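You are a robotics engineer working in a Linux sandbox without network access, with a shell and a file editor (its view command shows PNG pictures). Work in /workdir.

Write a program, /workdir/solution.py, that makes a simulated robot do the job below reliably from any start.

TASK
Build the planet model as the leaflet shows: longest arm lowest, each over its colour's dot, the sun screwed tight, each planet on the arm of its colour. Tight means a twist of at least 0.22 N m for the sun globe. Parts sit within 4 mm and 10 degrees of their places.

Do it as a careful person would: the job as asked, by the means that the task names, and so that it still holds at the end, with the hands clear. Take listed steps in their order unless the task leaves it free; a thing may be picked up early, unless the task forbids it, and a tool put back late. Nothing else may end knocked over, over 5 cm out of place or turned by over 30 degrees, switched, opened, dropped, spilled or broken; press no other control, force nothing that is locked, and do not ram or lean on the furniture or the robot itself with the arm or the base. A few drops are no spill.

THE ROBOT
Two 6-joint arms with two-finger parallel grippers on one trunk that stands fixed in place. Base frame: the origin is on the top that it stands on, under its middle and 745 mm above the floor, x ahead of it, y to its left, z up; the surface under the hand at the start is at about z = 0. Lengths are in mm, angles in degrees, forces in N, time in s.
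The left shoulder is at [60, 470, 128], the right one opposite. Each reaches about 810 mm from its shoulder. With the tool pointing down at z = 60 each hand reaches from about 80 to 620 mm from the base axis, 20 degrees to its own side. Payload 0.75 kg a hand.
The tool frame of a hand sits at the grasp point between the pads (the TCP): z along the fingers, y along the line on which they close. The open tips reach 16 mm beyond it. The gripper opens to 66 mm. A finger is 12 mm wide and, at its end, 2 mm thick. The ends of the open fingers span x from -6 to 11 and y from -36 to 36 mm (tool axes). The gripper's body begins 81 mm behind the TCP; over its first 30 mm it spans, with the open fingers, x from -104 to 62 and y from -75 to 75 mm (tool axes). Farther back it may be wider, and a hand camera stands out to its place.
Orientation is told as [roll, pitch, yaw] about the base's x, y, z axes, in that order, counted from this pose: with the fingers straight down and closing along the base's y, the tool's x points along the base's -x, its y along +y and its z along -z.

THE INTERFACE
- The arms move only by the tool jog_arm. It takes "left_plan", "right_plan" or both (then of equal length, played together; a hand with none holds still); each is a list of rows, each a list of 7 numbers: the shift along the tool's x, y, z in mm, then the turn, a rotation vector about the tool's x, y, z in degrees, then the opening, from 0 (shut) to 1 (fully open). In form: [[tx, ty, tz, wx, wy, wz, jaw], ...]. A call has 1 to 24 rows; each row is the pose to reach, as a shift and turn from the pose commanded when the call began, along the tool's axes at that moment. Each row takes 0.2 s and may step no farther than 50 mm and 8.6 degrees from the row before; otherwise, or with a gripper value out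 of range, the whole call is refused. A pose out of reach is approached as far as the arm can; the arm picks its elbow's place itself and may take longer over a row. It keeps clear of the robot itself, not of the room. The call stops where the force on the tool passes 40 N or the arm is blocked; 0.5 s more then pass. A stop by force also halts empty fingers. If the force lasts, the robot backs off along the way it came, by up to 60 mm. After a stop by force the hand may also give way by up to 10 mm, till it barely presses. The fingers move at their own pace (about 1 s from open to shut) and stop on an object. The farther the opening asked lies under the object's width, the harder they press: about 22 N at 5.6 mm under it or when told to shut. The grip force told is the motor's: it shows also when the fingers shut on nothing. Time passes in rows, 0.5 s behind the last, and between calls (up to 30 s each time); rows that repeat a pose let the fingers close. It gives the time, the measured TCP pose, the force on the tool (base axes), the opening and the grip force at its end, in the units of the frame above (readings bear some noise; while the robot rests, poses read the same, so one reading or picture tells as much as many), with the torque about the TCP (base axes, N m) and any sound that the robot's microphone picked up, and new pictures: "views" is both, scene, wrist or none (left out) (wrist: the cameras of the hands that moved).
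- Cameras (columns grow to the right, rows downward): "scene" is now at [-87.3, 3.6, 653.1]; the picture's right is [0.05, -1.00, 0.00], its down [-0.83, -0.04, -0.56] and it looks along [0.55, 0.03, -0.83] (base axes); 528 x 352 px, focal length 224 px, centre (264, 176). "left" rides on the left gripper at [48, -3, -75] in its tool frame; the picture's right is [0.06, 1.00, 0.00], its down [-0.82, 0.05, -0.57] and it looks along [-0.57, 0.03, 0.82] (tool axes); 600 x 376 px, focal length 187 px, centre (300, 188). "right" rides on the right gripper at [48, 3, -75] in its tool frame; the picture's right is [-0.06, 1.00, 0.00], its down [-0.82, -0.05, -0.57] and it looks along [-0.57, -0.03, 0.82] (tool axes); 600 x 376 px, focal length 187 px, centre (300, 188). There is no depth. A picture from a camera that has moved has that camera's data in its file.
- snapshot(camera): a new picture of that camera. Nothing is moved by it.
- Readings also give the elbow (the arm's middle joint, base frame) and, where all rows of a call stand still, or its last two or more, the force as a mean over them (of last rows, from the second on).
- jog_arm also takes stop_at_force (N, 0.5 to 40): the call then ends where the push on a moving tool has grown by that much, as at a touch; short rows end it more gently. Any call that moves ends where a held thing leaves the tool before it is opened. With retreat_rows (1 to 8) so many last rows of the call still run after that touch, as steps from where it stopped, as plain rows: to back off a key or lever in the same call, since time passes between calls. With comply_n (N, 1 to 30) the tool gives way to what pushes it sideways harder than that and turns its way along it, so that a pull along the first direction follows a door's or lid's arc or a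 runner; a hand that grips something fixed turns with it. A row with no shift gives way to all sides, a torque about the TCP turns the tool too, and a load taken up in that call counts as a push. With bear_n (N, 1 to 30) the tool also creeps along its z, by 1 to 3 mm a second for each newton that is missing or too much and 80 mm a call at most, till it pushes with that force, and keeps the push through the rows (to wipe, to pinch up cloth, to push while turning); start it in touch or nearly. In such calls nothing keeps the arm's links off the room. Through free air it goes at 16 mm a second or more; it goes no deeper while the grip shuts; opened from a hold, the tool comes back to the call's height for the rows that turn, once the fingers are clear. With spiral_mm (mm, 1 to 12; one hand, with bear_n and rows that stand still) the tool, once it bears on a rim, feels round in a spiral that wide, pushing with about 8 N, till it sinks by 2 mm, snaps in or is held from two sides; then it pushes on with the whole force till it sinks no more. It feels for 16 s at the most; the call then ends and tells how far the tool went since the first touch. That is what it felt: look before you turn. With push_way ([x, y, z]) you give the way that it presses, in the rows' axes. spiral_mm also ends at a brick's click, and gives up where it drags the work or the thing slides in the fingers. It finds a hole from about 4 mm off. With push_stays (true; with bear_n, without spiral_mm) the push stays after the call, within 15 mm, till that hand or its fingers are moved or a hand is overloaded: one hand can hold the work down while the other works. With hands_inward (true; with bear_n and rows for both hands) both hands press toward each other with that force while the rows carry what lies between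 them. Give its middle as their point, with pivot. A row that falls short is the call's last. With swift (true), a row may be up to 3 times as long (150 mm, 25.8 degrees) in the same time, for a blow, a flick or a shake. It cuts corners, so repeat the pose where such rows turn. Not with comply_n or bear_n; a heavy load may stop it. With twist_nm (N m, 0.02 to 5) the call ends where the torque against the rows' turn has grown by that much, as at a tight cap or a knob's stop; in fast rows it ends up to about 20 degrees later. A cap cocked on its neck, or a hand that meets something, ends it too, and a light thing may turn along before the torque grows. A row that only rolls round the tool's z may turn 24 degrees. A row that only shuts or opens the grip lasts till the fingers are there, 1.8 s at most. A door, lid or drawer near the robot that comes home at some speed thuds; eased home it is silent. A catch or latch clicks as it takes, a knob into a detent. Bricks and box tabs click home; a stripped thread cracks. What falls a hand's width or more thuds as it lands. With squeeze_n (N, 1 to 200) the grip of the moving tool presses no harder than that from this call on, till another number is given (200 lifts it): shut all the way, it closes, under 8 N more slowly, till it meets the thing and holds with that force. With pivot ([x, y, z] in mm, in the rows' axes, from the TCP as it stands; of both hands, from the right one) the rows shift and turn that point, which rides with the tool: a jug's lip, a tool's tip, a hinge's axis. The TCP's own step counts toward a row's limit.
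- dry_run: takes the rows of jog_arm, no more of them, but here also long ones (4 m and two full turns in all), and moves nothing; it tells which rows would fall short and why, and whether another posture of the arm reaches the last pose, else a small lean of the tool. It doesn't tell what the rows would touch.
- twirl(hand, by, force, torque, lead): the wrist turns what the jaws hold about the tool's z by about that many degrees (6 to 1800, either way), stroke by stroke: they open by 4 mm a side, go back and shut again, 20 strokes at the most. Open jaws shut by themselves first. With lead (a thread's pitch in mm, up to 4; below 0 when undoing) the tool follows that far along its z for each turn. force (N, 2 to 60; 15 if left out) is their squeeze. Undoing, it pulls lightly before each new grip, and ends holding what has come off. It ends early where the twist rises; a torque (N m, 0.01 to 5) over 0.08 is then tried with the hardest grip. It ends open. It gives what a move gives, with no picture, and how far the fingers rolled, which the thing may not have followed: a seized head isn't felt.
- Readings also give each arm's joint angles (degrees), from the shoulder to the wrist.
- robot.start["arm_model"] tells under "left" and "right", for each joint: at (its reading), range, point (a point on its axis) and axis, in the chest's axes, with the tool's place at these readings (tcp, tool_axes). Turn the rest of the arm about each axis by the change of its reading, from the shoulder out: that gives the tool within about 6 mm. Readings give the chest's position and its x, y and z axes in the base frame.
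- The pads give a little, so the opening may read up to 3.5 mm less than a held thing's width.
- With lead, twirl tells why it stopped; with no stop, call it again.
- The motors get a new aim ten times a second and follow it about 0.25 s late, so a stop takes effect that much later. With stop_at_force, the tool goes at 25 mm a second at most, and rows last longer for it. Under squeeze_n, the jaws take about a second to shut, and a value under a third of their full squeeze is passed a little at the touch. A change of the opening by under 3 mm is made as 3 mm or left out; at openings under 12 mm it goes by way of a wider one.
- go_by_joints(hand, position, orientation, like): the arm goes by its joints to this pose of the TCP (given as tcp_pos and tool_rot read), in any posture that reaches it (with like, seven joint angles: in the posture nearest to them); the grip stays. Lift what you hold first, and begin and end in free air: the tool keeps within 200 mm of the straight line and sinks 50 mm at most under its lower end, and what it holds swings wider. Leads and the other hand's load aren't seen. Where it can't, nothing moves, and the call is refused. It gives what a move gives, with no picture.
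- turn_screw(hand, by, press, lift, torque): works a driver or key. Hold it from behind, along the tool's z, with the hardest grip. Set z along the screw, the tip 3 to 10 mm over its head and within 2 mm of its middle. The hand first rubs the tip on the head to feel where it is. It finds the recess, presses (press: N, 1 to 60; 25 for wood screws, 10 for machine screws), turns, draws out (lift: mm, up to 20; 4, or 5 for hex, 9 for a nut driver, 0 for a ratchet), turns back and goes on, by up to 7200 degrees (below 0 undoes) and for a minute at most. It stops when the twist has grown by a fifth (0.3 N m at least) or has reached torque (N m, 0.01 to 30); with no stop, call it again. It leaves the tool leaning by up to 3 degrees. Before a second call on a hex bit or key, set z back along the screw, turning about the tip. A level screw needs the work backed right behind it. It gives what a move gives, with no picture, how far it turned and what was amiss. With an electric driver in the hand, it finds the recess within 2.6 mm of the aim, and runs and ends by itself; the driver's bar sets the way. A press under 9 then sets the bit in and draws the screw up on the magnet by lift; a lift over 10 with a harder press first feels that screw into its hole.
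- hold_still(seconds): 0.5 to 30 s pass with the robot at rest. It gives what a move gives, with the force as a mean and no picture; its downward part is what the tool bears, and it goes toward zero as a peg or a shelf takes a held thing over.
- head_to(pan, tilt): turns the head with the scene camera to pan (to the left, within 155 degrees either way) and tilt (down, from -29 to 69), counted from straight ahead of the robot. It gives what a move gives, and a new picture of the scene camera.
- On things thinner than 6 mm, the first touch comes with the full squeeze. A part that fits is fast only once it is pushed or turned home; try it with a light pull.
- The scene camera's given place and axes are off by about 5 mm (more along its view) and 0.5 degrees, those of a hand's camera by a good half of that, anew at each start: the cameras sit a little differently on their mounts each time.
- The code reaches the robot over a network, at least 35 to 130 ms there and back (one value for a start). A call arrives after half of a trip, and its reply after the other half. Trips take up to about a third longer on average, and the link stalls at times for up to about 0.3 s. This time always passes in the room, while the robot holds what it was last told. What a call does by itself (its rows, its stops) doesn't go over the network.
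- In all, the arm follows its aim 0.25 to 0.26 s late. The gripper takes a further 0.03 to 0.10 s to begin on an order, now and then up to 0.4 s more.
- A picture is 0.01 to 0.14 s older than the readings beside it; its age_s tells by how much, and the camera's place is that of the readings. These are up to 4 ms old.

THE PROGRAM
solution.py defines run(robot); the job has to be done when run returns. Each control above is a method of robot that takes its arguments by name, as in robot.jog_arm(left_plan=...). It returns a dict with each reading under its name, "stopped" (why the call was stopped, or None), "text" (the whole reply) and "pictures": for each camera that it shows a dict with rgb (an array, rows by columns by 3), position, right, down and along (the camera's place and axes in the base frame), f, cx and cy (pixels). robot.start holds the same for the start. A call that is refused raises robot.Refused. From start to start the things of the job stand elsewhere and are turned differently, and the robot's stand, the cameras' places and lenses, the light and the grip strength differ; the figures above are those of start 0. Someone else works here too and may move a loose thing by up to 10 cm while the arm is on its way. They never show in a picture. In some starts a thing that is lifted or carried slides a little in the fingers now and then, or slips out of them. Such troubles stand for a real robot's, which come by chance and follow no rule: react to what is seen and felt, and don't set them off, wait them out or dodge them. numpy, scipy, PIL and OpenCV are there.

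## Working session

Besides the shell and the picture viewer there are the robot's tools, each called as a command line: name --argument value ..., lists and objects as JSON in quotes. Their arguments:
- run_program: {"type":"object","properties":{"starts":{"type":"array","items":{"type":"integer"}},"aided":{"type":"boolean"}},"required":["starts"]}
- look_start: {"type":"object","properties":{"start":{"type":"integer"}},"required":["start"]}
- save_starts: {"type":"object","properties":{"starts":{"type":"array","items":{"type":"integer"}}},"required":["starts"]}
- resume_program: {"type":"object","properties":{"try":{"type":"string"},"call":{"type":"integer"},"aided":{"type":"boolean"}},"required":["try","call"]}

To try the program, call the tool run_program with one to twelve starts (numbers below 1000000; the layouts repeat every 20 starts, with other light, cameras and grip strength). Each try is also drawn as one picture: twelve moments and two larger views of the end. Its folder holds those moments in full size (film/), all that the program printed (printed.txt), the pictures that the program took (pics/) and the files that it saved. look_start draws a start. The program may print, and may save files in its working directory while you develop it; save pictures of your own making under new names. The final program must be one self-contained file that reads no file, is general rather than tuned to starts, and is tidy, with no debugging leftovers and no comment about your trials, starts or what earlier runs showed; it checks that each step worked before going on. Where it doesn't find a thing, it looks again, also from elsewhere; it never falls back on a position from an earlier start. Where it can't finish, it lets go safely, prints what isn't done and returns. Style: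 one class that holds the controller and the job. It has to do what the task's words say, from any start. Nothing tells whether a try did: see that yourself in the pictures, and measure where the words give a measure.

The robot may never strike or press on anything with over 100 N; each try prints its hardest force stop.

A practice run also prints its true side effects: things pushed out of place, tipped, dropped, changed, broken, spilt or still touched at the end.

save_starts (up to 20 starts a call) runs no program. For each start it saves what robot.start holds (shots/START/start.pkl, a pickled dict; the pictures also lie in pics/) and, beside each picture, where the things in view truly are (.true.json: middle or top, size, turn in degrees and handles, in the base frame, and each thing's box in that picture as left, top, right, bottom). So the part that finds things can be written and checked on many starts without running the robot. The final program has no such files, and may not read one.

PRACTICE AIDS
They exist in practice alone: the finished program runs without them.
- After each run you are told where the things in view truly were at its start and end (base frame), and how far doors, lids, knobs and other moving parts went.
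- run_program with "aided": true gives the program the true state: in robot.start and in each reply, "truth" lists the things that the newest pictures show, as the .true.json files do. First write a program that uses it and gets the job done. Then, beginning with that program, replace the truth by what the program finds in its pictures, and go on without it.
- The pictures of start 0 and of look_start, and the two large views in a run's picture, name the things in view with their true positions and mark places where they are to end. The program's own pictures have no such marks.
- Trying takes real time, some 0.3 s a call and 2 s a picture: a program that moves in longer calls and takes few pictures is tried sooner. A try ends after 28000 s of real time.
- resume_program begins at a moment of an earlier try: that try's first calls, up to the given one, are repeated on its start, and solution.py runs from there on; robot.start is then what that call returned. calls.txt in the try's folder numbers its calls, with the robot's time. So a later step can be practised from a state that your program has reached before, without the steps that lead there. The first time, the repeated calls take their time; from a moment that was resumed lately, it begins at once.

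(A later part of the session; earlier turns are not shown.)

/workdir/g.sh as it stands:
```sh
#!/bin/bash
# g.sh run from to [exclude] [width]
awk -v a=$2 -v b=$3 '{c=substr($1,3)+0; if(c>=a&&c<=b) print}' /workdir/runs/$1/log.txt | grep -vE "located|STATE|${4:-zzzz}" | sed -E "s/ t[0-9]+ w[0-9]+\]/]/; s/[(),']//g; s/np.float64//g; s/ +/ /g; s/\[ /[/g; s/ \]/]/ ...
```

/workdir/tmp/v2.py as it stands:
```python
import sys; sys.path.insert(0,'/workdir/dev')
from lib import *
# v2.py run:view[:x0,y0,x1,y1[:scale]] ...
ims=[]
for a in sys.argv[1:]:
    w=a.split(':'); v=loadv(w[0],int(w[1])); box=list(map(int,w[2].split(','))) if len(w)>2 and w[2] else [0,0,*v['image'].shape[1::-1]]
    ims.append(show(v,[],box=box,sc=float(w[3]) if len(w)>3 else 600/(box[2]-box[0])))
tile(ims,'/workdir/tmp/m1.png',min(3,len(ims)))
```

run_program --starts '[20,21,23,24,25,26,27,28,29,30,33,35]' --aided true

```text
start 20: the program ran to its end; ended at 1579 s after 985 calls; force stops 0; side effects: none; picture: runs/039_start20/film.png
truly, at the start (base frame, mm): planet model base middle [354.0, 97.0, 60.0], turned -38.0 degrees; purple planet arm middle [302.0, 352.0, 55.0], turned 1.0 degrees; neptune globe middle [364.0, -173.0, 27.0], turned 107.0 degrees; teal planet arm middle [292.0, 468.0, 50.0], turned 1.0 degrees; uranus globe middle [183.0, -440.0, 10.0], turned -36.0 degrees; yellow planet arm middle [286.0, 294.0, 44.0], turned 1.0 degrees; saturn globe middle [340.0, -265.0, 33.0], turned 180.0 degrees; orange planet arm middle [277.0, 410.0, 39.0], turned 1.0 degrees; jupiter globe middle [422.0, -147.0, 34.0], turned 142.0 degrees; red planet arm middle [443.0, 412.0, 33.0], turned -179.0 degrees; mars globe middle [255.0, -298.0, 23.0], turned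 -67.0 degrees; blue planet arm middle [451.0, 296.0, 28.0], turned -179.0 degrees; earth globe middle [340.0, -345.0, 27.0], turned 180.0 degrees; white planet arm middle [455.0, 470.0, 22.0], turned -179.0 degrees; venus globe middle [191.0, -185.0, 25.0], turned 175.0 degrees; grey planet arm middle [463.0, 354.0, 17.0], turned -179.0 degrees
truly, at the end (base frame, mm): planet model base middle [264.0, -7.0, 60.0], turned 147.0 degrees; purple planet arm middle [202.0, 35.0, 65.0], turned 145.0 degrees; neptune globe middle [136.0, 82.0, 121.0], turned 163.0 degrees; teal planet arm middle [320.0, -44.0, 71.0], turned -33.0 degrees; uranus globe middle [380.0, -84.0, 121.0], turned 40.0 degrees; yellow planet arm middle [260.0, -66.0, 76.0], turned -94.0 degrees; saturn globe middle [256.0, -131.0, 124.0], turned -165.0 degrees; orange planet arm middle [267.0, 44.0, 82.0], turned 87.0 degrees; jupiter globe middle [270.0, 101.0, 127.0], turned 148.0 degrees; red planet arm middle [226.0, -26.0, 87.0], turned -154.0 degrees; mars globe middle [181.0, -48.0, 116.0], turned -51.0 degrees; blue planet arm middle [296.0, 9.0, 92.0], turned 27.0 degrees; earth globe middle [334.0, 28.0, 118.0], turned -120.0 degrees; white planet arm middle [239.0, 9.0, 98.0], turned 147.0 degrees; venus globe middle [209.0, 28.0, 118.0], turned 160.0 degrees; grey planet arm middle [283.0, -20.0, 103.0], turned -34.0 degrees
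The planet model is built.

start 21: the program ran to its end; ended at 1387 s after 818 calls; force stops 0; side effects: none; picture: runs/039_start21/film.png
truly, at the start (base frame, mm): planet model base middle [284.0, 14.0, 60.0], turned -110.0 degrees; purple planet arm middle [270.0, 298.0, 55.0], turned -2.0 degrees; neptune globe middle [445.0, -184.0, 19.0], turned -119.0 degrees; teal planet arm middle [265.0, 415.0, 50.0], turned -2.0 degrees; uranus globe middle [195.0, -232.0, 18.0], turned 29.0 degrees; yellow planet arm middle [252.0, 241.0, 44.0], turned -2.0 degrees; saturn globe middle [340.0, -315.0, 33.0], turned 180.0 degrees; orange planet arm middle [248.0, 357.0, 39.0], turned -2.0 degrees; jupiter globe middle [459.0, -245.0, 34.0], turned 70.0 degrees; red planet arm middle [414.0, 352.0, 33.0], turned 178.0 degrees; mars globe middle [238.0, -357.0, 23.0], turned 170.0 degrees; blue planet arm middle [417.0, 236.0, 28.0], turned 178.0 degrees; earth globe middle [386.0, -219.0, 25.0], turned -158.0 degrees; white planet arm middle [429.0, 410.0, 22.0], turned 178.0 degrees; venus globe middle [291.0, -371.0, 25.0], turned -154.0 degrees; grey planet arm middle [432.0, 293.0, 17.0], turned 178.0 degrees
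truly, at the end (base frame, mm): planet model base middle [263.0, -3.0, 60.0], turned 150.0 degrees; purple planet arm middle [199.0, 36.0, 65.0], turned 149.0 degrees; neptune globe middle [130.0, 77.0, 121.0], turned -27.0 degrees; teal planet arm middle [321.0, -36.0, 71.0], turned -30.0 degrees; uranus globe middle [385.0, -71.0, 121.0], turned 64.0 degrees; yellow planet arm middle [263.0, -61.0, 76.0], turned -90.0 degrees; saturn globe middle [263.0, -126.0, 124.0], turned -139.0 degrees; orange planet arm middle [263.0, 48.0, 82.0], turned 91.0 degrees; jupiter globe middle [262.0, 106.0, 127.0], turned 100.0 degrees; red planet arm middle [226.0, -24.0, 87.0], turned -150.0 degrees; blue planet arm middle [295.0, 16.0, 92.0], turned 30.0 degrees; earth globe middle [331.0, 37.0, 118.0], turned -133.0 degrees; white planet arm middle [238.0, 12.0, 98.0], turned 150.0 degrees; venus globe middle [207.0, 30.0, 118.0], turned -128.0 degrees; grey planet arm middle [283.0, -15.0, 103.0], turned -31.0 degrees; sun globe middle [263.0, -3.0, 137.0], turned -152.0 degrees
The planet model is built.

start 23: the program ran to its end; ended at 1101 s after 555 calls; force stops 0; side effects: none; picture: runs/039_start23/film.png
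truly, at the start (base frame, mm): planet model base middle [282.0, 113.0, 60.0], turned 89.0 degrees; purple planet arm middle [285.0, 346.0, 55.0], turned 0.0 degrees; neptune globe middle [331.0, -331.0, 27.0], turned 70.0 degrees; teal planet arm middle [277.0, 462.0, 50.0], turned 0.0 degrees; uranus globe middle [274.0, -167.0, 28.0], turned -123.0 degrees; yellow planet arm middle [118.0, 299.0, 36.0], turned 122.0 degrees; saturn globe middle [340.0, -265.0, 33.0], turned 180.0 degrees; orange planet arm middle [261.0, 404.0, 39.0], turned 0.0 degrees; jupiter globe middle [427.0, -215.0, 34.0], turned -77.0 degrees; red planet arm middle [427.0, 404.0, 33.0], turned 180.0 degrees; mars globe middle [174.0, -301.0, 15.0], turned 3.0 degrees; blue planet arm middle [476.0, 258.0, 29.0], turned 122.0 degrees; earth globe middle [376.0, -199.0, 25.0], turned -87.0 degrees; white planet arm middle [440.0, 462.0, 22.0], turned 180.0 degrees; venus globe middle [274.0, -260.0, 25.0], turned -114.0 degrees; grey planet arm middle [447.0, 346.0, 17.0], turned 180.0 degrees
truly, at the end (base frame, mm): planet model base middle [213.0, 15.0, 60.0], turned 26.0 degrees; purple planet arm middle [280.0, 49.0, 65.0], turned 27.0 degrees; neptune globe middle [331.0, -331.0, 27.0], turned 70.0 degrees; teal planet arm middle [152.0, -13.0, 70.0], turned -156.0 degrees; uranus globe middle [274.0, -167.0, 28.0], turned -123.0 degrees; yellow planet arm middle [163.0, 47.0, 76.0], turned 146.0 degrees; saturn globe middle [340.0, -265.0, 33.0], turned 180.0 degrees; orange planet arm middle [255.0, -14.0, 81.0], turned -34.0 degrees; jupiter globe middle [427.0, -215.0, 34.0], turned -77.0 degrees; red planet arm middle [457.0, 370.0, 14.0], turned 160.0 degrees; mars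 globe middle [174.0, -301.0, 15.0], turned 3.0 degrees; blue planet arm middle [209.0, -22.0, 92.0], turned -96.0 degrees; earth globe middle [376.0, -199.0, 25.0], turned -87.0 degrees; white planet arm middle [240.0, 28.0, 98.0], turned 26.0 degrees; venus globe middle [274.0, -260.0, 25.0], turned -114.0 degrees; grey planet arm middle [194.0, 28.0, 71.0], turned 145.0 degrees
Gave up on the grey arm: the grey arm is nowhere to be seen
Not done: the grey arm, the sun, the grey globe, the white globe, the blue globe, the red globe, the orange globe, the yellow globe, the teal globe, the purple globe

start 24: the program ran to its end; ended at 1593 s after 1050 calls; force stops 0; side effects: none; picture: runs/039_start24/film.png
truly, at the start (base frame, mm): planet model base middle [260.0, 91.0, 60.0], turned -174.0 degrees; purple planet arm middle [269.0, 368.0, 55.0], turned -11.0 degrees; neptune globe middle [440.0, -265.0, 29.0], turned -180.0 degrees; teal planet arm middle [284.0, 484.0, 50.0], turned -11.0 degrees; uranus globe middle [197.0, -364.0, 28.0], turned 150.0 degrees; yellow planet arm middle [173.0, 321.0, 44.0], turned -179.0 degrees; saturn globe middle [340.0, -265.0, 33.0], turned -180.0 degrees; orange planet arm middle [257.0, 430.0, 39.0], turned -11.0 degrees; jupiter globe middle [384.0, -180.0, 34.0], turned 59.0 degrees; red planet arm middle [420.0, 398.0, 33.0], turned 169.0 degrees; mars globe middle [258.0, -192.0, 23.0], turned 44.0 degrees; blue planet arm middle [387.0, 257.0, 28.0], turned -20.0 degrees; earth globe middle [340.0, -345.0, 27.0], turned -180.0 degrees; white planet arm middle [444.0, 452.0, 22.0], turned 169.0 degrees; venus globe middle [167.0, -183.0, 17.0], turned -103.0 degrees; grey planet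 arm middle [428.0, 337.0, 17.0], turned 169.0 degrees
truly, at the end (base frame, mm): planet model base middle [253.0, -12.0, 60.0], turned 146.0 degrees; purple planet arm middle [192.0, 30.0, 65.0], turned 145.0 degrees; neptune globe middle [125.0, 77.0, 121.0], turned -95.0 degrees; teal planet arm middle [309.0, -49.0, 71.0], turned -34.0 degrees; uranus globe middle [370.0, -90.0, 121.0], turned -105.0 degrees; yellow planet arm middle [249.0, -71.0, 76.0], turned -94.0 degrees; saturn globe middle [245.0, -136.0, 124.0], turned -134.0 degrees; orange planet arm middle [256.0, 38.0, 82.0], turned 87.0 degrees; jupiter globe middle [260.0, 95.0, 127.0], turned 65.0 degrees; red planet arm middle [215.0, -31.0, 87.0], turned -154.0 degrees; mars globe middle [171.0, -53.0, 116.0], turned -30.0 degrees; blue planet arm middle [286.0, 4.0, 92.0], turned 26.0 degrees; earth globe middle [324.0, 23.0, 118.0], turned -116.0 degrees; white planet arm middle [228.0, 4.0, 98.0], turned 146.0 degrees; venus globe middle [198.0, 24.0, 118.0], turned -109.0 degrees; grey planet arm middle [272.0, -25.0, 103.0], turned -34.0 degrees
The planet model is built.

start 25: the program ran to its end; ended at 1726 s after 1036 calls; force stops 1, the hardest at 40 N; side effects: none; picture: runs/039_start25/film.png
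truly, at the start (base frame, mm): planet model base middle [266.0, 121.0, 60.0], turned -116.0 degrees; purple planet arm middle [277.0, 426.0, 55.0], turned -2.0 degrees; neptune globe middle [440.0, -215.0, 29.0], turned 180.0 degrees; teal planet arm middle [274.0, 542.0, 50.0], turned -2.0 degrees; uranus globe middle [146.0, -215.0, 20.0], turned -24.0 degrees; yellow planet arm middle [258.0, 369.0, 44.0], turned -2.0 degrees; saturn globe middle [340.0, -215.0, 33.0], turned 180.0 degrees; orange planet arm middle [255.0, 485.0, 39.0], turned -2.0 degrees; jupiter globe middle [428.0, -86.0, 26.0], turned -2.0 degrees; red planet arm middle [421.0, 478.0, 33.0], turned 178.0 degrees; mars globe middle [144.0, -293.0, 15.0], turned -41.0 degrees; blue planet arm middle [395.0, 361.0, 28.0], turned -19.0 degrees; earth globe middle [340.0, -295.0, 27.0], turned 180.0 degrees; white planet arm middle [437.0, 535.0, 22.0], turned 178.0 degrees; venus globe middle [215.0, -314.0, 25.0], turned -129.0 degrees; grey planet arm middle [438.0, 419.0, 17.0], turned 178.0 degrees
truly, at the end (base frame, mm): planet model base middle [268.0, 15.0, 60.0], turned 140.0 degrees; purple planet arm middle [212.0, 64.0, 65.0], turned 138.0 degrees; neptune globe middle [152.0, 118.0, 121.0], turned -133.0 degrees; teal planet arm middle [319.0, -29.0, 71.0], turned -41.0 degrees; uranus globe middle [375.0, -76.0, 121.0], turned -44.0 degrees; yellow planet arm middle [257.0, -43.0, 76.0], turned -101.0 degrees; saturn globe middle [244.0, -107.0, 124.0], turned -151.0 degrees; orange planet arm middle [277.0, 65.0, 82.0], turned 80.0 degrees; jupiter globe middle [287.0, 121.0, 127.0], turned -52.0 degrees; red planet arm middle [228.0, 0.0, 87.0], turned -161.0 degrees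; mars globe middle [181.0, -16.0, 116.0], turned -11.0 degrees; blue planet arm middle [302.0, 26.0, 92.0], turned 19.0 degrees; earth globe middle [342.0, 41.0, 118.0], turned -121.0 degrees; white planet arm middle [246.0, 34.0, 98.0], turned 139.0 degrees; venus globe middle [218.0, 58.0, 118.0], turned -130.0 degrees; grey planet arm middle [285.0, -1.0, 103.0], turned -42.0 degrees
The planet model is built.

start 26: the program ran to its end; ended at 1685 s after 1057 calls; force stops 0; side effects: none; picture: runs/039_start26/film.png
truly, at the start (base frame, mm): planet model base middle [344.0, 36.0, 60.0], turned -82.0 degrees; purple planet arm middle [294.0, 362.0, 55.0], turned -3.0 degrees; neptune globe middle [473.0, -202.0, 27.0], turned -146.0 degrees; teal planet arm middle [291.0, 478.0, 50.0], turned -3.0 degrees; uranus globe middle [236.0, -381.0, 28.0], turned 59.0 degrees; yellow planet arm middle [275.0, 305.0, 44.0], turned -3.0 degrees; saturn globe middle [340.0, -265.0, 33.0], turned 180.0 degrees; orange planet arm middle [272.0, 421.0, 39.0], turned -3.0 degrees; jupiter globe middle [354.0, -139.0, 26.0], turned 12.0 degrees; red planet arm middle [438.0, 413.0, 33.0], turned 177.0 degrees; mars globe middle [284.0, -208.0, 23.0], turned 154.0 degrees; blue planet arm middle [392.0, 232.0, 20.0], turned -163.0 degrees; earth globe middle [323.0, -326.0, 25.0], turned -22.0 degrees; white planet arm middle [454.0, 470.0, 22.0], turned 177.0 degrees; venus globe middle [200.0, -302.0, 25.0], turned -77.0 degrees; grey planet arm middle [455.0, 354.0, 17.0], turned 177.0 degrees
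truly, at the end (base frame, mm): planet model base middle [270.0, -12.0, 60.0], turned 148.0 degrees; purple planet arm middle [207.0, 29.0, 65.0], turned 147.0 degrees; neptune globe middle [139.0, 73.0, 121.0], turned -68.0 degrees; teal planet arm middle [326.0, -47.0, 71.0], turned -32.0 degrees; uranus globe middle [388.0, -86.0, 121.0], turned 58.0 degrees; yellow planet arm middle [267.0, -71.0, 76.0], turned -92.0 degrees; saturn globe middle [265.0, -135.0, 124.0], turned -142.0 degrees; orange planet arm middle [271.0, 39.0, 82.0], turned 88.0 degrees; jupiter globe middle [273.0, 96.0, 127.0], turned -17.0 degrees; red planet arm middle [232.0, -32.0, 87.0], turned -152.0 degrees; mars globe middle [189.0, -55.0, 116.0], turned -176.0 degrees; blue planet arm middle [302.0, 5.0, 92.0], turned 28.0 degrees; earth globe middle [340.0, 25.0, 118.0], turned -74.0 degrees; white planet arm middle [245.0, 4.0, 98.0], turned 148.0 degrees; venus globe middle [214.0, 23.0, 118.0], turned -69.0 degrees; grey planet arm middle [290.0, -24.0, 103.0], turned -32.0 degrees
The planet model is built.

start 27: the program ran to its end; ended at 1676 s after 1042 calls; force stops 2, the hardest at 40 N; side effects: none; picture: runs/039_start27/film.png
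truly, at the start (base frame, mm): planet model base middle [311.0, -7.0, 60.0], turned 158.0 degrees; purple planet arm middle [285.0, 248.0, 55.0], turned -2.0 degrees; neptune globe middle [403.0, -232.0, 19.0], turned 145.0 degrees; teal planet arm middle [281.0, 364.0, 50.0], turned -2.0 degrees; uranus globe middle [286.0, -271.0, 28.0], turned -104.0 degrees; yellow planet arm middle [267.0, 191.0, 44.0], turned -2.0 degrees; saturn globe middle [340.0, -365.0, 33.0], turned 180.0 degrees; orange planet arm middle [139.0, 260.0, 31.0], turned -93.0 degrees; jupiter globe middle [488.0, -253.0, 34.0], turned 20.0 degrees; red planet arm middle [429.0, 301.0, 33.0], turned 178.0 degrees; blue planet arm middle [431.0, 185.0, 28.0], turned 178.0 degrees; earth globe middle [399.0, -324.0, 25.0], turned -83.0 degrees; white planet arm middle [444.0, 359.0, 22.0], turned 178.0 degrees; venus globe middle [265.0, -331.0, 25.0], turned -98.0 degrees; grey planet arm middle [446.0, 243.0, 17.0], turned 178.0 degrees; mercury globe middle [343.0, -227.0, 14.0], turned -124.0 degrees
truly, at the end (base frame, mm): planet model base middle [261.0, -19.0, 60.0], turned 147.0 degrees; purple planet arm middle [198.0, 22.0, 65.0], turned 147.0 degrees; neptune globe middle [130.0, 66.0, 121.0], turned -129.0 degrees; teal planet arm middle [317.0, -55.0, 71.0], turned -33.0 degrees; uranus globe middle [378.0, -94.0, 121.0], turned -96.0 degrees; yellow planet arm middle [258.0, -78.0, 76.0], turned -93.0 degrees; saturn globe middle [254.0, -142.0, 124.0], turned -122.0 degrees; orange planet arm middle [263.0, 32.0, 82.0], turned 87.0 degrees; jupiter globe middle [266.0, 89.0, 127.0], turned 48.0 degrees; red planet arm middle [223.0, -39.0, 87.0], turned -153.0 degrees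; mars globe middle [179.0, -61.0, 116.0], turned -158.0 degrees; blue planet arm middle [293.0, -2.0, 92.0], turned 27.0 degrees; earth globe middle [331.0, 17.0, 118.0], turned -12.0 degrees; white planet arm middle [236.0, -3.0, 98.0], turned 147.0 degrees; venus globe middle [206.0, 17.0, 118.0], turned -71.0 degrees; grey planet arm middle [280.0, -32.0, 103.0], turned -34.0 degrees
The planet model is built.

start 28: the program ran to its end; ended at 1465 s after 882 calls; force stops 0; side effects: none; picture: runs/039_start28/film.png
truly, at the start (base frame, mm): planet model base middle [326.0, -76.0, 60.0], turned -96.0 degrees; purple planet arm middle [302.0, 247.0, 55.0], turned 0.0 degrees; neptune globe middle [421.0, -314.0, 27.0], turned 131.0 degrees; teal planet arm middle [293.0, 363.0, 50.0], turned 0.0 degrees; uranus globe middle [186.0, -366.0, 20.0], turned 3.0 degrees; yellow planet arm middle [286.0, 188.0, 44.0], turned 0.0 degrees; saturn globe middle [340.0, -365.0, 33.0], turned 180.0 degrees; orange planet arm middle [121.0, 244.0, 31.0], turned -104.0 degrees; jupiter globe middle [488.0, -334.0, 34.0], turned -8.0 degrees; red planet arm middle [443.0, 305.0, 33.0], turned -180.0 degrees; mars globe middle [273.0, -291.0, 23.0], turned -174.0 degrees; blue planet arm middle [451.0, 189.0, 28.0], turned -180.0 degrees; earth globe middle [448.0, -257.0, 25.0], turned -43.0 degrees; white planet arm middle [456.0, 363.0, 22.0], turned -180.0 degrees; venus globe middle [209.0, -310.0, 25.0], turned -132.0 degrees; grey planet arm middle [463.0, 247.0, 17.0], turned -180.0 degrees
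truly, at the end (base frame, mm): planet model base middle [260.0, -19.0, 60.0], turned 142.0 degrees; purple planet arm middle [202.0, 28.0, 65.0], turned 141.0 degrees; neptune globe middle [139.0, 80.0, 121.0], turned -155.0 degrees; teal planet arm middle [313.0, -60.0, 71.0], turned -38.0 degrees; uranus globe middle [371.0, -105.0, 121.0], turned -117.0 degrees; yellow planet arm middle [252.0, -77.0, 76.0], turned -98.0 degrees; saturn globe middle [243.0, -142.0, 124.0], turned -119.0 degrees; orange planet arm middle [268.0, 31.0, 82.0], turned 81.0 degrees; jupiter globe middle [276.0, 88.0, 127.0], turned 33.0 degrees; red planet arm middle [221.0, -35.0, 87.0], turned -158.0 degrees; mars globe middle [175.0, -53.0, 116.0], turned -133.0 degrees; blue planet arm middle [294.0, -6.0, 92.0], turned 22.0 degrees; earth globe middle [334.0, 10.0, 118.0], turned 8.0 degrees; white planet arm middle [237.0, 0.0, 98.0], turned 142.0 degrees; venus globe middle [209.0, 22.0, 118.0], turned -130.0 degrees; grey planet arm middle [278.0, -34.0, 103.0], turned -40.0 degrees
The planet model is built.

start 29: the program ran to its end; ended at 1689 s after 1021 calls; force stops 0; side effects: none; picture: runs/039_start29/film.png
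truly, at the start (base frame, mm): planet model base middle [244.0, -44.0, 60.0], turned -78.0 degrees; purple planet arm middle [104.0, 316.0, 47.0], turned -118.0 degrees; neptune globe middle [390.0, -293.0, 27.0], turned 61.0 degrees; teal planet arm middle [277.0, 362.0, 50.0], turned 0.0 degrees; uranus globe middle [181.0, -400.0, 20.0], turned 15.0 degrees; yellow planet arm middle [269.0, 188.0, 44.0], turned 0.0 degrees; saturn globe middle [369.0, -227.0, 23.0], turned -87.0 degrees; orange planet arm middle [254.0, 262.0, 39.0], turned -153.0 degrees; jupiter globe middle [487.0, -285.0, 34.0], turned -149.0 degrees; red planet arm middle [427.0, 304.0, 33.0], turned -180.0 degrees; mars globe middle [295.0, -470.0, 23.0], turned 84.0 degrees; blue planet arm middle [441.0, 158.0, 29.0], turned 124.0 degrees; earth globe middle [434.0, -323.0, 25.0], turned 6.0 degrees; white planet arm middle [440.0, 362.0, 22.0], turned -180.0 degrees; venus globe middle [261.0, -345.0, 25.0], turned 73.0 degrees; grey planet arm middle [447.0, 246.0, 17.0], turned -180.0 degrees
truly, at the end (base frame, mm): planet model base middle [261.0, -15.0, 60.0], turned 141.0 degrees; purple planet arm middle [203.0, 33.0, 65.0], turned 140.0 degrees; neptune globe middle [141.0, 84.0, 121.0], turned 144.0 degrees; teal planet arm middle [313.0, -56.0, 71.0], turned -39.0 degrees; uranus globe middle [370.0, -102.0, 121.0], turned -114.0 degrees; yellow planet arm middle [251.0, -73.0, 76.0], turned -99.0 degrees; saturn globe middle [241.0, -137.0, 124.0], turned -35.0 degrees; orange planet arm middle [268.0, 36.0, 82.0], turned 81.0 degrees; jupiter globe middle [277.0, 92.0, 127.0], turned -127.0 degrees; red planet arm middle [221.0, -30.0, 87.0], turned -159.0 degrees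; mars globe middle [175.0, -48.0, 116.0], turned 155.0 degrees; blue planet arm middle [294.0, -2.0, 92.0], turned 21.0 degrees; earth globe middle [334.0, 14.0, 118.0], turned 40.0 degrees; white planet arm middle [238.0, 4.0, 98.0], turned 140.0 degrees; venus globe middle [210.0, 27.0, 118.0], turned 90.0 degrees; grey planet arm middle [279.0, -30.0, 103.0], turned -39.0 degrees
The planet model is built.

start 30: the program ran to its end; ended at 1702 s after 1069 calls; force stops 0; side effects: none; picture: runs/039_start30/film.png
truly, at the start (base frame, mm): planet model base middle [351.0, 14.0, 60.0], turned -104.0 degrees; purple planet arm middle [272.0, 274.0, 55.0], turned 1.0 degrees; neptune globe middle [380.0, -268.0, 27.0], turned 4.0 degrees; teal planet arm middle [117.0, 321.0, 10.0], turned -90.0 degrees; uranus globe middle [170.0, -306.0, 20.0], turned -13.0 degrees; yellow planet arm middle [257.0, 216.0, 44.0], turned 1.0 degrees; saturn globe middle [340.0, -365.0, 33.0], turned 180.0 degrees; orange planet arm middle [247.0, 332.0, 39.0], turned 1.0 degrees; jupiter globe middle [456.0, -303.0, 34.0], turned 63.0 degrees; red planet arm middle [413.0, 334.0, 33.0], turned -179.0 degrees; mars globe middle [164.0, -373.0, 15.0], turned 22.0 degrees; blue planet arm middle [421.0, 218.0, 28.0], turned -179.0 degrees; earth globe middle [340.0, -445.0, 27.0], turned 180.0 degrees; white planet arm middle [426.0, 392.0, 22.0], turned -179.0 degrees; venus globe middle [266.0, -325.0, 25.0], turned 169.0 degrees; grey planet arm middle [434.0, 276.0, 17.0], turned -179.0 degrees
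truly, at the end (base frame, mm): planet model base middle [264.0, -21.0, 60.0], turned 143.0 degrees; purple planet arm middle [204.0, 24.0, 65.0], turned 143.0 degrees; neptune globe middle [140.0, 74.0, 121.0], turned 78.0 degrees; teal planet arm middle [317.0, -62.0, 71.0], turned -37.0 degrees; uranus globe middle [375.0, -106.0, 121.0], turned 2.0 degrees; yellow planet arm middle [256.0, -79.0, 76.0], turned -98.0 degrees; saturn globe middle [248.0, -144.0, 124.0], turned -125.0 degrees; orange planet arm middle [270.0, 30.0, 82.0], turned 83.0 degrees; jupiter globe middle [277.0, 86.0, 127.0], turned 96.0 degrees; red planet arm middle [224.0, -38.0, 87.0], turned -157.0 degrees; mars globe middle [179.0, -57.0, 116.0], turned -155.0 degrees; blue planet arm middle [297.0, -7.0, 92.0], turned 23.0 degrees; earth globe middle [336.0, 10.0, 118.0], turned -87.0 degrees; white planet arm middle [240.0, -3.0, 98.0], turned 143.0 degrees; venus globe middle [211.0, 19.0, 118.0], turned -175.0 degrees; grey planet arm middle [282.0, -35.0, 103.0], turned -38.0 degrees
The planet model is built.

start 33: the program ran to its end; ended at 2645 s after 1558 calls; force stops 5, the hardest at 48 N; side effects: none; picture: runs/039_start33/film.png
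truly, at the start (base frame, mm): planet model base middle [245.0, 75.0, 60.0], turned 168.0 degrees; purple planet arm middle [277.0, 345.0, 55.0], turned -3.0 degrees; neptune globe middle [383.0, -236.0, 27.0], turned -149.0 degrees; teal planet arm middle [275.0, 461.0, 50.0], turned -3.0 degrees; uranus globe middle [208.0, -375.0, 28.0], turned 55.0 degrees; yellow planet arm middle [258.0, 287.0, 44.0], turned -3.0 degrees; saturn globe middle [324.0, -132.0, 17.0], turned 170.0 degrees; orange planet arm middle [256.0, 404.0, 39.0], turned -3.0 degrees; jupiter globe middle [471.0, -194.0, 34.0], turned 154.0 degrees; red planet arm middle [422.0, 395.0, 33.0], turned 177.0 degrees; mars globe middle [245.0, -225.0, 23.0], turned 36.0 degrees; blue planet arm middle [414.0, 255.0, 28.0], turned -39.0 degrees; earth globe middle [340.0, -345.0, 27.0], turned 180.0 degrees; white planet arm middle [438.0, 452.0, 22.0], turned 177.0 degrees; venus globe middle [196.0, -184.0, 25.0], turned -159.0 degrees; grey planet arm middle [439.0, 336.0, 17.0], turned 177.0 degrees
truly, at the end (base frame, mm): planet model base middle [275.0, -6.0, 60.0], turned 142.0 degrees; purple planet arm middle [218.0, 44.0, 65.0], turned 139.0 degrees; neptune globe middle [158.0, 8.0, 10.0], turned -25.0 degrees; teal planet arm middle [328.0, -46.0, 71.0], turned -38.0 degrees; uranus globe middle [386.0, -91.0, 121.0], turned -5.0 degrees; yellow planet arm middle [267.0, -64.0, 76.0], turned -98.0 degrees; saturn globe middle [258.0, -128.0, 124.0], turned 13.0 degrees; orange planet arm middle [282.0, 45.0, 82.0], turned 83.0 degrees; jupiter globe middle [289.0, 101.0, 127.0], turned 164.0 degrees; red planet arm middle [235.0, -22.0, 87.0], turned -158.0 degrees; mars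 globe middle [190.0, -41.0, 116.0], turned 45.0 degrees; blue planet arm middle [308.0, 8.0, 92.0], turned 22.0 degrees; earth globe middle [348.0, 24.0, 118.0], turned -123.0 degrees; white planet arm middle [251.0, 13.0, 98.0], turned 142.0 degrees; venus globe middle [223.0, 34.0, 118.0], turned -169.0 degrees; grey planet arm middle [293.0, -20.0, 103.0], turned -38.0 degrees
Gave up on the purple globe: there is no way to take the purple globe
Not done: the purple globe

start 35: the program ran to its end; ended at 1527 s after 939 calls; force stops 0; side effects: none; picture: runs/039_start35/film.png
truly, at the start (base frame, mm): planet model base middle [325.0, -40.0, 60.0], turned 159.0 degrees; purple planet arm middle [285.0, 296.0, 55.0], turned 0.0 degrees; neptune globe middle [497.0, -260.0, 19.0], turned 101.0 degrees; teal planet arm middle [258.0, 433.0, 50.0], turned -158.0 degrees; uranus globe middle [152.0, -290.0, 20.0], turned -100.0 degrees; yellow planet arm middle [269.0, 238.0, 44.0], turned 0.0 degrees; saturn globe middle [340.0, -315.0, 33.0], turned 180.0 degrees; orange planet arm middle [261.0, 354.0, 39.0], turned 0.0 degrees; jupiter globe middle [385.0, -249.0, 34.0], turned -161.0 degrees; red planet arm middle [427.0, 354.0, 33.0], turned 180.0 degrees; mars globe middle [303.0, -426.0, 23.0], turned 31.0 degrees; blue planet arm middle [468.0, 212.0, 28.0], turned -78.0 degrees; earth globe middle [340.0, -395.0, 27.0], turned 180.0 degrees; white planet arm middle [440.0, 412.0, 22.0], turned 180.0 degrees; venus globe middle [246.0, -223.0, 25.0], turned 79.0 degrees; grey planet arm middle [447.0, 296.0, 17.0], turned 180.0 degrees
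truly, at the end (base frame, mm): planet model base middle [263.0, -9.0, 60.0], turned 149.0 degrees; purple planet arm middle [199.0, 31.0, 65.0], turned 148.0 degrees; neptune globe middle [130.0, 73.0, 121.0], turned -171.0 degrees; teal planet arm middle [320.0, -43.0, 71.0], turned -31.0 degrees; uranus globe middle [383.0, -80.0, 121.0], turned -124.0 degrees; yellow planet arm middle [262.0, -67.0, 76.0], turned -91.0 degrees; saturn globe middle [261.0, -133.0, 124.0], turned -129.0 degrees; orange planet arm middle [263.0, 43.0, 82.0], turned 89.0 degrees; jupiter globe middle [264.0, 100.0, 127.0], turned -130.0 degrees; red planet arm middle [225.0, -29.0, 87.0], turned -151.0 degrees; mars globe middle [182.0, -53.0, 116.0], turned 91.0 degrees; blue planet arm middle [294.0, 9.0, 92.0], turned 29.0 degrees; earth globe middle [332.0, 30.0, 118.0], turned -90.0 degrees; white planet arm middle [237.0, 7.0, 98.0], turned 149.0 degrees; venus globe middle [206.0, 26.0, 118.0], turned 69.0 degrees; grey planet arm middle [283.0, -21.0, 103.0], turned -32.0 degrees
The planet model is built.
```

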